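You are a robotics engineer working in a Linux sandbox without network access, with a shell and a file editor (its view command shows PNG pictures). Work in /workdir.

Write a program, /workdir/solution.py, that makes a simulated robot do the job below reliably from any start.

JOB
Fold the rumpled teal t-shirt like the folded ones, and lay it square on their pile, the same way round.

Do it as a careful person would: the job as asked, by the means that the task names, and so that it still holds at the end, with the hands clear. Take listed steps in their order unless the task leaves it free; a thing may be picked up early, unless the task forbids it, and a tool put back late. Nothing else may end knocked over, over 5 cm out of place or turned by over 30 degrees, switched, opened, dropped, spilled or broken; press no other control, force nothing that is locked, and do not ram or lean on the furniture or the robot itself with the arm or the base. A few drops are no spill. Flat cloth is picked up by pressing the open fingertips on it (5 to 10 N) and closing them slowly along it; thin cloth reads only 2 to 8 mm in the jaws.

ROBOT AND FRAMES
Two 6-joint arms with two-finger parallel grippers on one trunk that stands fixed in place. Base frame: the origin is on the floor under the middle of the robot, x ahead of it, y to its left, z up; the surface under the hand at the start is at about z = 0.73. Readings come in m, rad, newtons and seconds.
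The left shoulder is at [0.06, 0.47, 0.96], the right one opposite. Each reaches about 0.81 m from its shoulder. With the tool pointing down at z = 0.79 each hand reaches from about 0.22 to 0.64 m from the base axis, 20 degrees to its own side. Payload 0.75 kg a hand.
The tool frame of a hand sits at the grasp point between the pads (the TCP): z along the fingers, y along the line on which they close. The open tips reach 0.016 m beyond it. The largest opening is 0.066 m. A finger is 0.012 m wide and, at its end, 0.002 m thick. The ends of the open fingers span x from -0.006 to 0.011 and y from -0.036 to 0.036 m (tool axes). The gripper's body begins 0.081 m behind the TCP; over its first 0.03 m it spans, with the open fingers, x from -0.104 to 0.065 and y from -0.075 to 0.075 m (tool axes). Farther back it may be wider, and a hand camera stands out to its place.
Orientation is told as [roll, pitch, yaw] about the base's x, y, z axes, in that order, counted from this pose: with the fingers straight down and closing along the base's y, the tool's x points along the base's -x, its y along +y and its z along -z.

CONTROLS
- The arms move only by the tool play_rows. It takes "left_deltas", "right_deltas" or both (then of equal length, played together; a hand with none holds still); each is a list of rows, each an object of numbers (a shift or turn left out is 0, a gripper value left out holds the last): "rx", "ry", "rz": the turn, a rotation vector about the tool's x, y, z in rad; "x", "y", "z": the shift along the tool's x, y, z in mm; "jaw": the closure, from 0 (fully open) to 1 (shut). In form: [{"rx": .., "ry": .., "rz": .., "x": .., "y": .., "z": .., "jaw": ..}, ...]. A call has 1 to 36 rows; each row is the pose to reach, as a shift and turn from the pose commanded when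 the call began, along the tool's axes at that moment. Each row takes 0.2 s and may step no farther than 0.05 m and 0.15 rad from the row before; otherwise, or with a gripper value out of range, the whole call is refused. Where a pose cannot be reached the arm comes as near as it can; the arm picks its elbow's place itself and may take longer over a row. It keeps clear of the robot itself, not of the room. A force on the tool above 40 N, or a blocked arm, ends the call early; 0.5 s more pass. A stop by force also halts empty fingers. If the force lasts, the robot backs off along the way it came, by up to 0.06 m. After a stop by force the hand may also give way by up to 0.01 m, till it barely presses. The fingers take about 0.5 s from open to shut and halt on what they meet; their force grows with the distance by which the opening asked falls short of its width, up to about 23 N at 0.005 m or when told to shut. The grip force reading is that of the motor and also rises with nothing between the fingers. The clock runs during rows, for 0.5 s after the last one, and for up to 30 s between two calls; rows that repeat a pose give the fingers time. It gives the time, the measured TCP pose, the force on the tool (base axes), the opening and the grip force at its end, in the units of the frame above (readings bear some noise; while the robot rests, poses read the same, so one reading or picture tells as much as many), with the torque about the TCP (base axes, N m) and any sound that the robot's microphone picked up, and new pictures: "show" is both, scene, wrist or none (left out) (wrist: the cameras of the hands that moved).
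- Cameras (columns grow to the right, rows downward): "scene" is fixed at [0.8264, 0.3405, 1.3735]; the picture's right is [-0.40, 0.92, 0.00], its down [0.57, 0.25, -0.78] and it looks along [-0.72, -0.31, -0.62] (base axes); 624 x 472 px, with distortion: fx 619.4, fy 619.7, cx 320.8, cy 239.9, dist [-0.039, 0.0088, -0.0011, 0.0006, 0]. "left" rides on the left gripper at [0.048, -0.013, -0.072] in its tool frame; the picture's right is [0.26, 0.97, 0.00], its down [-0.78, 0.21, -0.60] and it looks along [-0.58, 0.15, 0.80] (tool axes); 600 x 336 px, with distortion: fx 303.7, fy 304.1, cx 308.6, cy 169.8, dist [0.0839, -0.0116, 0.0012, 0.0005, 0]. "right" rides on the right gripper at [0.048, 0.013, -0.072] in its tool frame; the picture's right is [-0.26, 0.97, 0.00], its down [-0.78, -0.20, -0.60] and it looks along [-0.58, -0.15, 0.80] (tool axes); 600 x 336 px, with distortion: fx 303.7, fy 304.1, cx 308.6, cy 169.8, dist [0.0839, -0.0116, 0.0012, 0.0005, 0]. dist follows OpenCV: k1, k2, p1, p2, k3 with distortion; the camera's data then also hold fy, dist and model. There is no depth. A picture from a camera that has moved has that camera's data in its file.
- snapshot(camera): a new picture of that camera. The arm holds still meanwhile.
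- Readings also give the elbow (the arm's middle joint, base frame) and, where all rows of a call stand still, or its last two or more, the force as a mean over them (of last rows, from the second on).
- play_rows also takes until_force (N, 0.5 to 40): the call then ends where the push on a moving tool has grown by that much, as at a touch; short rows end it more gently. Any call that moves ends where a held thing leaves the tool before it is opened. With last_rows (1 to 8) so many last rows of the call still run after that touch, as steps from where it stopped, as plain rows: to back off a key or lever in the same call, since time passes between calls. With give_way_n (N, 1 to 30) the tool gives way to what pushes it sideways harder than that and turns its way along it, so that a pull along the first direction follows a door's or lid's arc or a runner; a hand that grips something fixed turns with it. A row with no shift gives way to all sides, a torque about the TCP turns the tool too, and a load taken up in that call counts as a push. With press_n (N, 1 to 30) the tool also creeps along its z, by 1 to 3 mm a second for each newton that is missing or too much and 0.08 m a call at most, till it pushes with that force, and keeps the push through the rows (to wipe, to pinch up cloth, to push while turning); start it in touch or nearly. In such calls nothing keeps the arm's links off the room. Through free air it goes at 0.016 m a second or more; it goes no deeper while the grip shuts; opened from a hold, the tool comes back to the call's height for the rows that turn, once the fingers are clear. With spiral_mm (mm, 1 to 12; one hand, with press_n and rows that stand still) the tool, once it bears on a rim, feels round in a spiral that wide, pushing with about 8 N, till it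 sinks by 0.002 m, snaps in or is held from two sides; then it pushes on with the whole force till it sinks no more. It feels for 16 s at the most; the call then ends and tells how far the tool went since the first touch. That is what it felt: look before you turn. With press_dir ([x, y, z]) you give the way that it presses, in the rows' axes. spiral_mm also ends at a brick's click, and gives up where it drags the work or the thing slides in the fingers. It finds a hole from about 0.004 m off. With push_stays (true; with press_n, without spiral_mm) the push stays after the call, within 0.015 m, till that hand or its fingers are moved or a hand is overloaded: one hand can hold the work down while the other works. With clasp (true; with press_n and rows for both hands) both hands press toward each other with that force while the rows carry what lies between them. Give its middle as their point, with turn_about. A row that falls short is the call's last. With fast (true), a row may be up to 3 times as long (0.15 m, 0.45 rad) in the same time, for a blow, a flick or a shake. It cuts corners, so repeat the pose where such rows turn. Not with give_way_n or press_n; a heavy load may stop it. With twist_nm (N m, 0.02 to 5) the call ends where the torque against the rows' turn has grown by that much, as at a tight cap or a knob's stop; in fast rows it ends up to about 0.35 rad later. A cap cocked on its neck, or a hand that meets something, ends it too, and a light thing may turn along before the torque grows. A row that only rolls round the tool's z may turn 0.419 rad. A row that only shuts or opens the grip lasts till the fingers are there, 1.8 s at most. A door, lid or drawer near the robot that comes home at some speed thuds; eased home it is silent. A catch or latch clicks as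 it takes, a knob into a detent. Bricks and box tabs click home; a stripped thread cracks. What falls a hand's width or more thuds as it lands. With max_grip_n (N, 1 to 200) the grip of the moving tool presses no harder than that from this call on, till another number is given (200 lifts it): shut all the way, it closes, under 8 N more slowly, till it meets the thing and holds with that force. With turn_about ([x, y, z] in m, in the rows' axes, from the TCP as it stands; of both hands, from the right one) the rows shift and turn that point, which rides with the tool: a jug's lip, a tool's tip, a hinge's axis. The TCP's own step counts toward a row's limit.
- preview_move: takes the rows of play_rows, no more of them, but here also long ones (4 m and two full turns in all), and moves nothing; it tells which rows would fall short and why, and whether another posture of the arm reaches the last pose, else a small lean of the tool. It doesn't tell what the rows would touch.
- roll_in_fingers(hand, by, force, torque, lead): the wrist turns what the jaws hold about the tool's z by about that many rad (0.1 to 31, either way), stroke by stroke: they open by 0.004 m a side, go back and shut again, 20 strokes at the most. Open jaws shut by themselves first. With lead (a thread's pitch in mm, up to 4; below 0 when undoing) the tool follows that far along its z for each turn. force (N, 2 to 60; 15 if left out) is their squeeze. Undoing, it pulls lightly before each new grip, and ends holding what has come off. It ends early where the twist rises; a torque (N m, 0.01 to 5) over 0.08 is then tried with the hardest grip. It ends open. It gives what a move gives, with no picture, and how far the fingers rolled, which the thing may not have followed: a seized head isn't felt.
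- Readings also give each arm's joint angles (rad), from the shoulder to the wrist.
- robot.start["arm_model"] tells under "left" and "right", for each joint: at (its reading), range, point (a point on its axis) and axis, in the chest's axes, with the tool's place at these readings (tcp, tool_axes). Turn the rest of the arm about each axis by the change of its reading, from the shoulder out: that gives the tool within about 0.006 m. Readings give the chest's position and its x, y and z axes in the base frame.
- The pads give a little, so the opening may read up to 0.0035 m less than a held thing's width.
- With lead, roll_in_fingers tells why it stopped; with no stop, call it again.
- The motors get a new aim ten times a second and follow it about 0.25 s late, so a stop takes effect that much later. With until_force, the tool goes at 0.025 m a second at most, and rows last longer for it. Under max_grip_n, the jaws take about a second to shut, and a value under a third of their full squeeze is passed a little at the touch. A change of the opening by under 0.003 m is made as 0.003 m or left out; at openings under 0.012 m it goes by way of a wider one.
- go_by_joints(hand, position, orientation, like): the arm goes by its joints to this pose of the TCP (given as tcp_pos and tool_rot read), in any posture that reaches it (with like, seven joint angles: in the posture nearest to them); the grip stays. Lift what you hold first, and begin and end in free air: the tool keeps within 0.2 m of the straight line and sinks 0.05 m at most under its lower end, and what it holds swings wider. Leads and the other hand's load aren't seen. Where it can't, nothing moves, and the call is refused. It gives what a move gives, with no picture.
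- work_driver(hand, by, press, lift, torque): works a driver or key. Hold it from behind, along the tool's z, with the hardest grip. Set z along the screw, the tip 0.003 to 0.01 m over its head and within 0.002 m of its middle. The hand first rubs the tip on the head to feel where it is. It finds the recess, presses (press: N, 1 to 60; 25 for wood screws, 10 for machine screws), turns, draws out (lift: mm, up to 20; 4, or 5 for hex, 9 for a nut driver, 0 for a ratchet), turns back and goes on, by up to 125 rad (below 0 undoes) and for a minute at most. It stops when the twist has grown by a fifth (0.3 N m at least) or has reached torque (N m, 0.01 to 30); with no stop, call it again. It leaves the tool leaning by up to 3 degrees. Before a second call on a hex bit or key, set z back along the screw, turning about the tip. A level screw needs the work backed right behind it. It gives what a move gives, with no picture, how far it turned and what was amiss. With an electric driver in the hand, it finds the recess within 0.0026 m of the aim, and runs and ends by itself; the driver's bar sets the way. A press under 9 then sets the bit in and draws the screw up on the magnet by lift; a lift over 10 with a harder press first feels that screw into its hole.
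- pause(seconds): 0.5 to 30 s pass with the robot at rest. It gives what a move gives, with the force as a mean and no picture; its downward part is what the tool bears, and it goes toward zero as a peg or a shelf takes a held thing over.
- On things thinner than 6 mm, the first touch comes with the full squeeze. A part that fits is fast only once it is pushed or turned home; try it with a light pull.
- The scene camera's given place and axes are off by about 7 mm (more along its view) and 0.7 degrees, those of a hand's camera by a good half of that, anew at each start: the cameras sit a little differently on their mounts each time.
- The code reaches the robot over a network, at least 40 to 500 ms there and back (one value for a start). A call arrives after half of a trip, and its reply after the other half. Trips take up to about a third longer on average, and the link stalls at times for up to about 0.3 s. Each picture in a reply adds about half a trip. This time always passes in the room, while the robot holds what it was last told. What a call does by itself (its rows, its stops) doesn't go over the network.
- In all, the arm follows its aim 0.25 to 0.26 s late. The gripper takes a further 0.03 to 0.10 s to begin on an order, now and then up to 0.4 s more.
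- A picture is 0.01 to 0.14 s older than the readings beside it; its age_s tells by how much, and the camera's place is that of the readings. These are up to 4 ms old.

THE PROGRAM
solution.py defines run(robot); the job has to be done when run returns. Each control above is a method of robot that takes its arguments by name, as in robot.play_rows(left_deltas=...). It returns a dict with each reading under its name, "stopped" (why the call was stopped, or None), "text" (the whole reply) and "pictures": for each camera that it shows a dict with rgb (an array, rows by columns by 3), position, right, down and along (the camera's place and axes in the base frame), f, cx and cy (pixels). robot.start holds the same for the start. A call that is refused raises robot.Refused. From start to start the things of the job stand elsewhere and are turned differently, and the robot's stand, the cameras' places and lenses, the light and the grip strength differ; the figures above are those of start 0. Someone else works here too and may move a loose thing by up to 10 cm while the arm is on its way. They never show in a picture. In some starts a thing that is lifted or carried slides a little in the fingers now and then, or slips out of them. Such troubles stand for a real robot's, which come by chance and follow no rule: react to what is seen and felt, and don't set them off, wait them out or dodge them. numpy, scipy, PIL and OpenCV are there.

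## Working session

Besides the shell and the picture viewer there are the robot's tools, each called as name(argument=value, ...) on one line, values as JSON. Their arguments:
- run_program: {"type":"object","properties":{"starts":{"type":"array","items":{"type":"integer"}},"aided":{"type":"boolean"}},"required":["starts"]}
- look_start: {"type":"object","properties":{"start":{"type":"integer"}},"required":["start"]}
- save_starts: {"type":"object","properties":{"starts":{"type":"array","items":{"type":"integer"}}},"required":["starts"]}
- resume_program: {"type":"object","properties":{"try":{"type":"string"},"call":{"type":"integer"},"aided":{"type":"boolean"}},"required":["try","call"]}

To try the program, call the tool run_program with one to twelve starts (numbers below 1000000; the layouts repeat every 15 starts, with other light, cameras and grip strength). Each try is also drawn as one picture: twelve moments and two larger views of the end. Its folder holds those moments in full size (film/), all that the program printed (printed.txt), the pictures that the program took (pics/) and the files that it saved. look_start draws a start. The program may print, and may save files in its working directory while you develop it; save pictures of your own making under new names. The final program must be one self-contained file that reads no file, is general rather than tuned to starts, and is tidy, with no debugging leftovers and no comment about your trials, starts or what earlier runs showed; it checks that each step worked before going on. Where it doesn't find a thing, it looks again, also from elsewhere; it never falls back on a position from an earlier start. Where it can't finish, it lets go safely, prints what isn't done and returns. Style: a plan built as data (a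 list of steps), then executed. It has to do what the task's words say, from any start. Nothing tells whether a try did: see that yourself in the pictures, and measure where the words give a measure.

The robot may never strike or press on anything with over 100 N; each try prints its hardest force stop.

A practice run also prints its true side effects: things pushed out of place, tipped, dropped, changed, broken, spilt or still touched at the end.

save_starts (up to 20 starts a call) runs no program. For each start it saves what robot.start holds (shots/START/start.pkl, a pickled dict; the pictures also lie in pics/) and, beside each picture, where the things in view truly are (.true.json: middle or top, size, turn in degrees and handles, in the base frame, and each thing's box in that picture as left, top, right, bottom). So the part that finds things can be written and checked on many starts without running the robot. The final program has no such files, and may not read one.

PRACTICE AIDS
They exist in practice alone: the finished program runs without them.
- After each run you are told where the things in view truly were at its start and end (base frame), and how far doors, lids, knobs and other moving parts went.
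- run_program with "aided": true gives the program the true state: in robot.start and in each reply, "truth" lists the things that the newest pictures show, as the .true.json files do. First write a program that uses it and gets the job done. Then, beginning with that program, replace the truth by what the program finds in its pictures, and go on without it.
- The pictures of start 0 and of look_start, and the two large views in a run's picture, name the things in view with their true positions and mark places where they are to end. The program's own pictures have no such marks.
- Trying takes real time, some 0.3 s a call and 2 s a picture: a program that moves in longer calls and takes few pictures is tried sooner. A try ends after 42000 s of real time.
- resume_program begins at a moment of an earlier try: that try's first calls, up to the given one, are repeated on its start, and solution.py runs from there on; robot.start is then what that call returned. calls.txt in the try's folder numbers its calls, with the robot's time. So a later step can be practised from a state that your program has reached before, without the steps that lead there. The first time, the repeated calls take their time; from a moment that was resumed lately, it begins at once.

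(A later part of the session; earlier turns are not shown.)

View /workdir/viz/a.png

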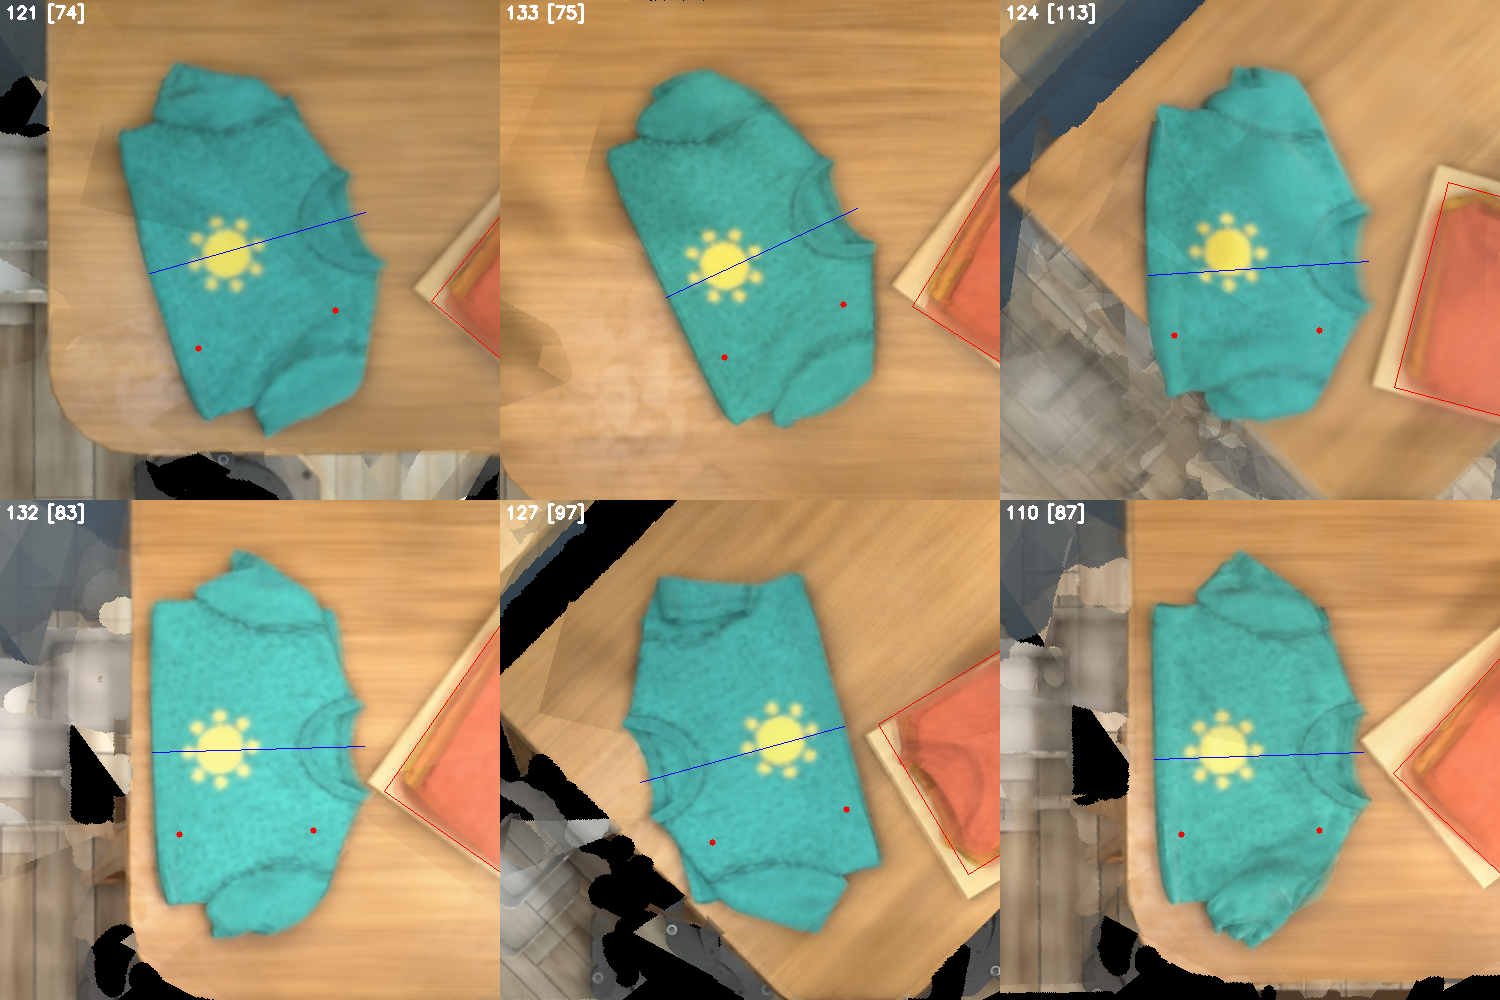

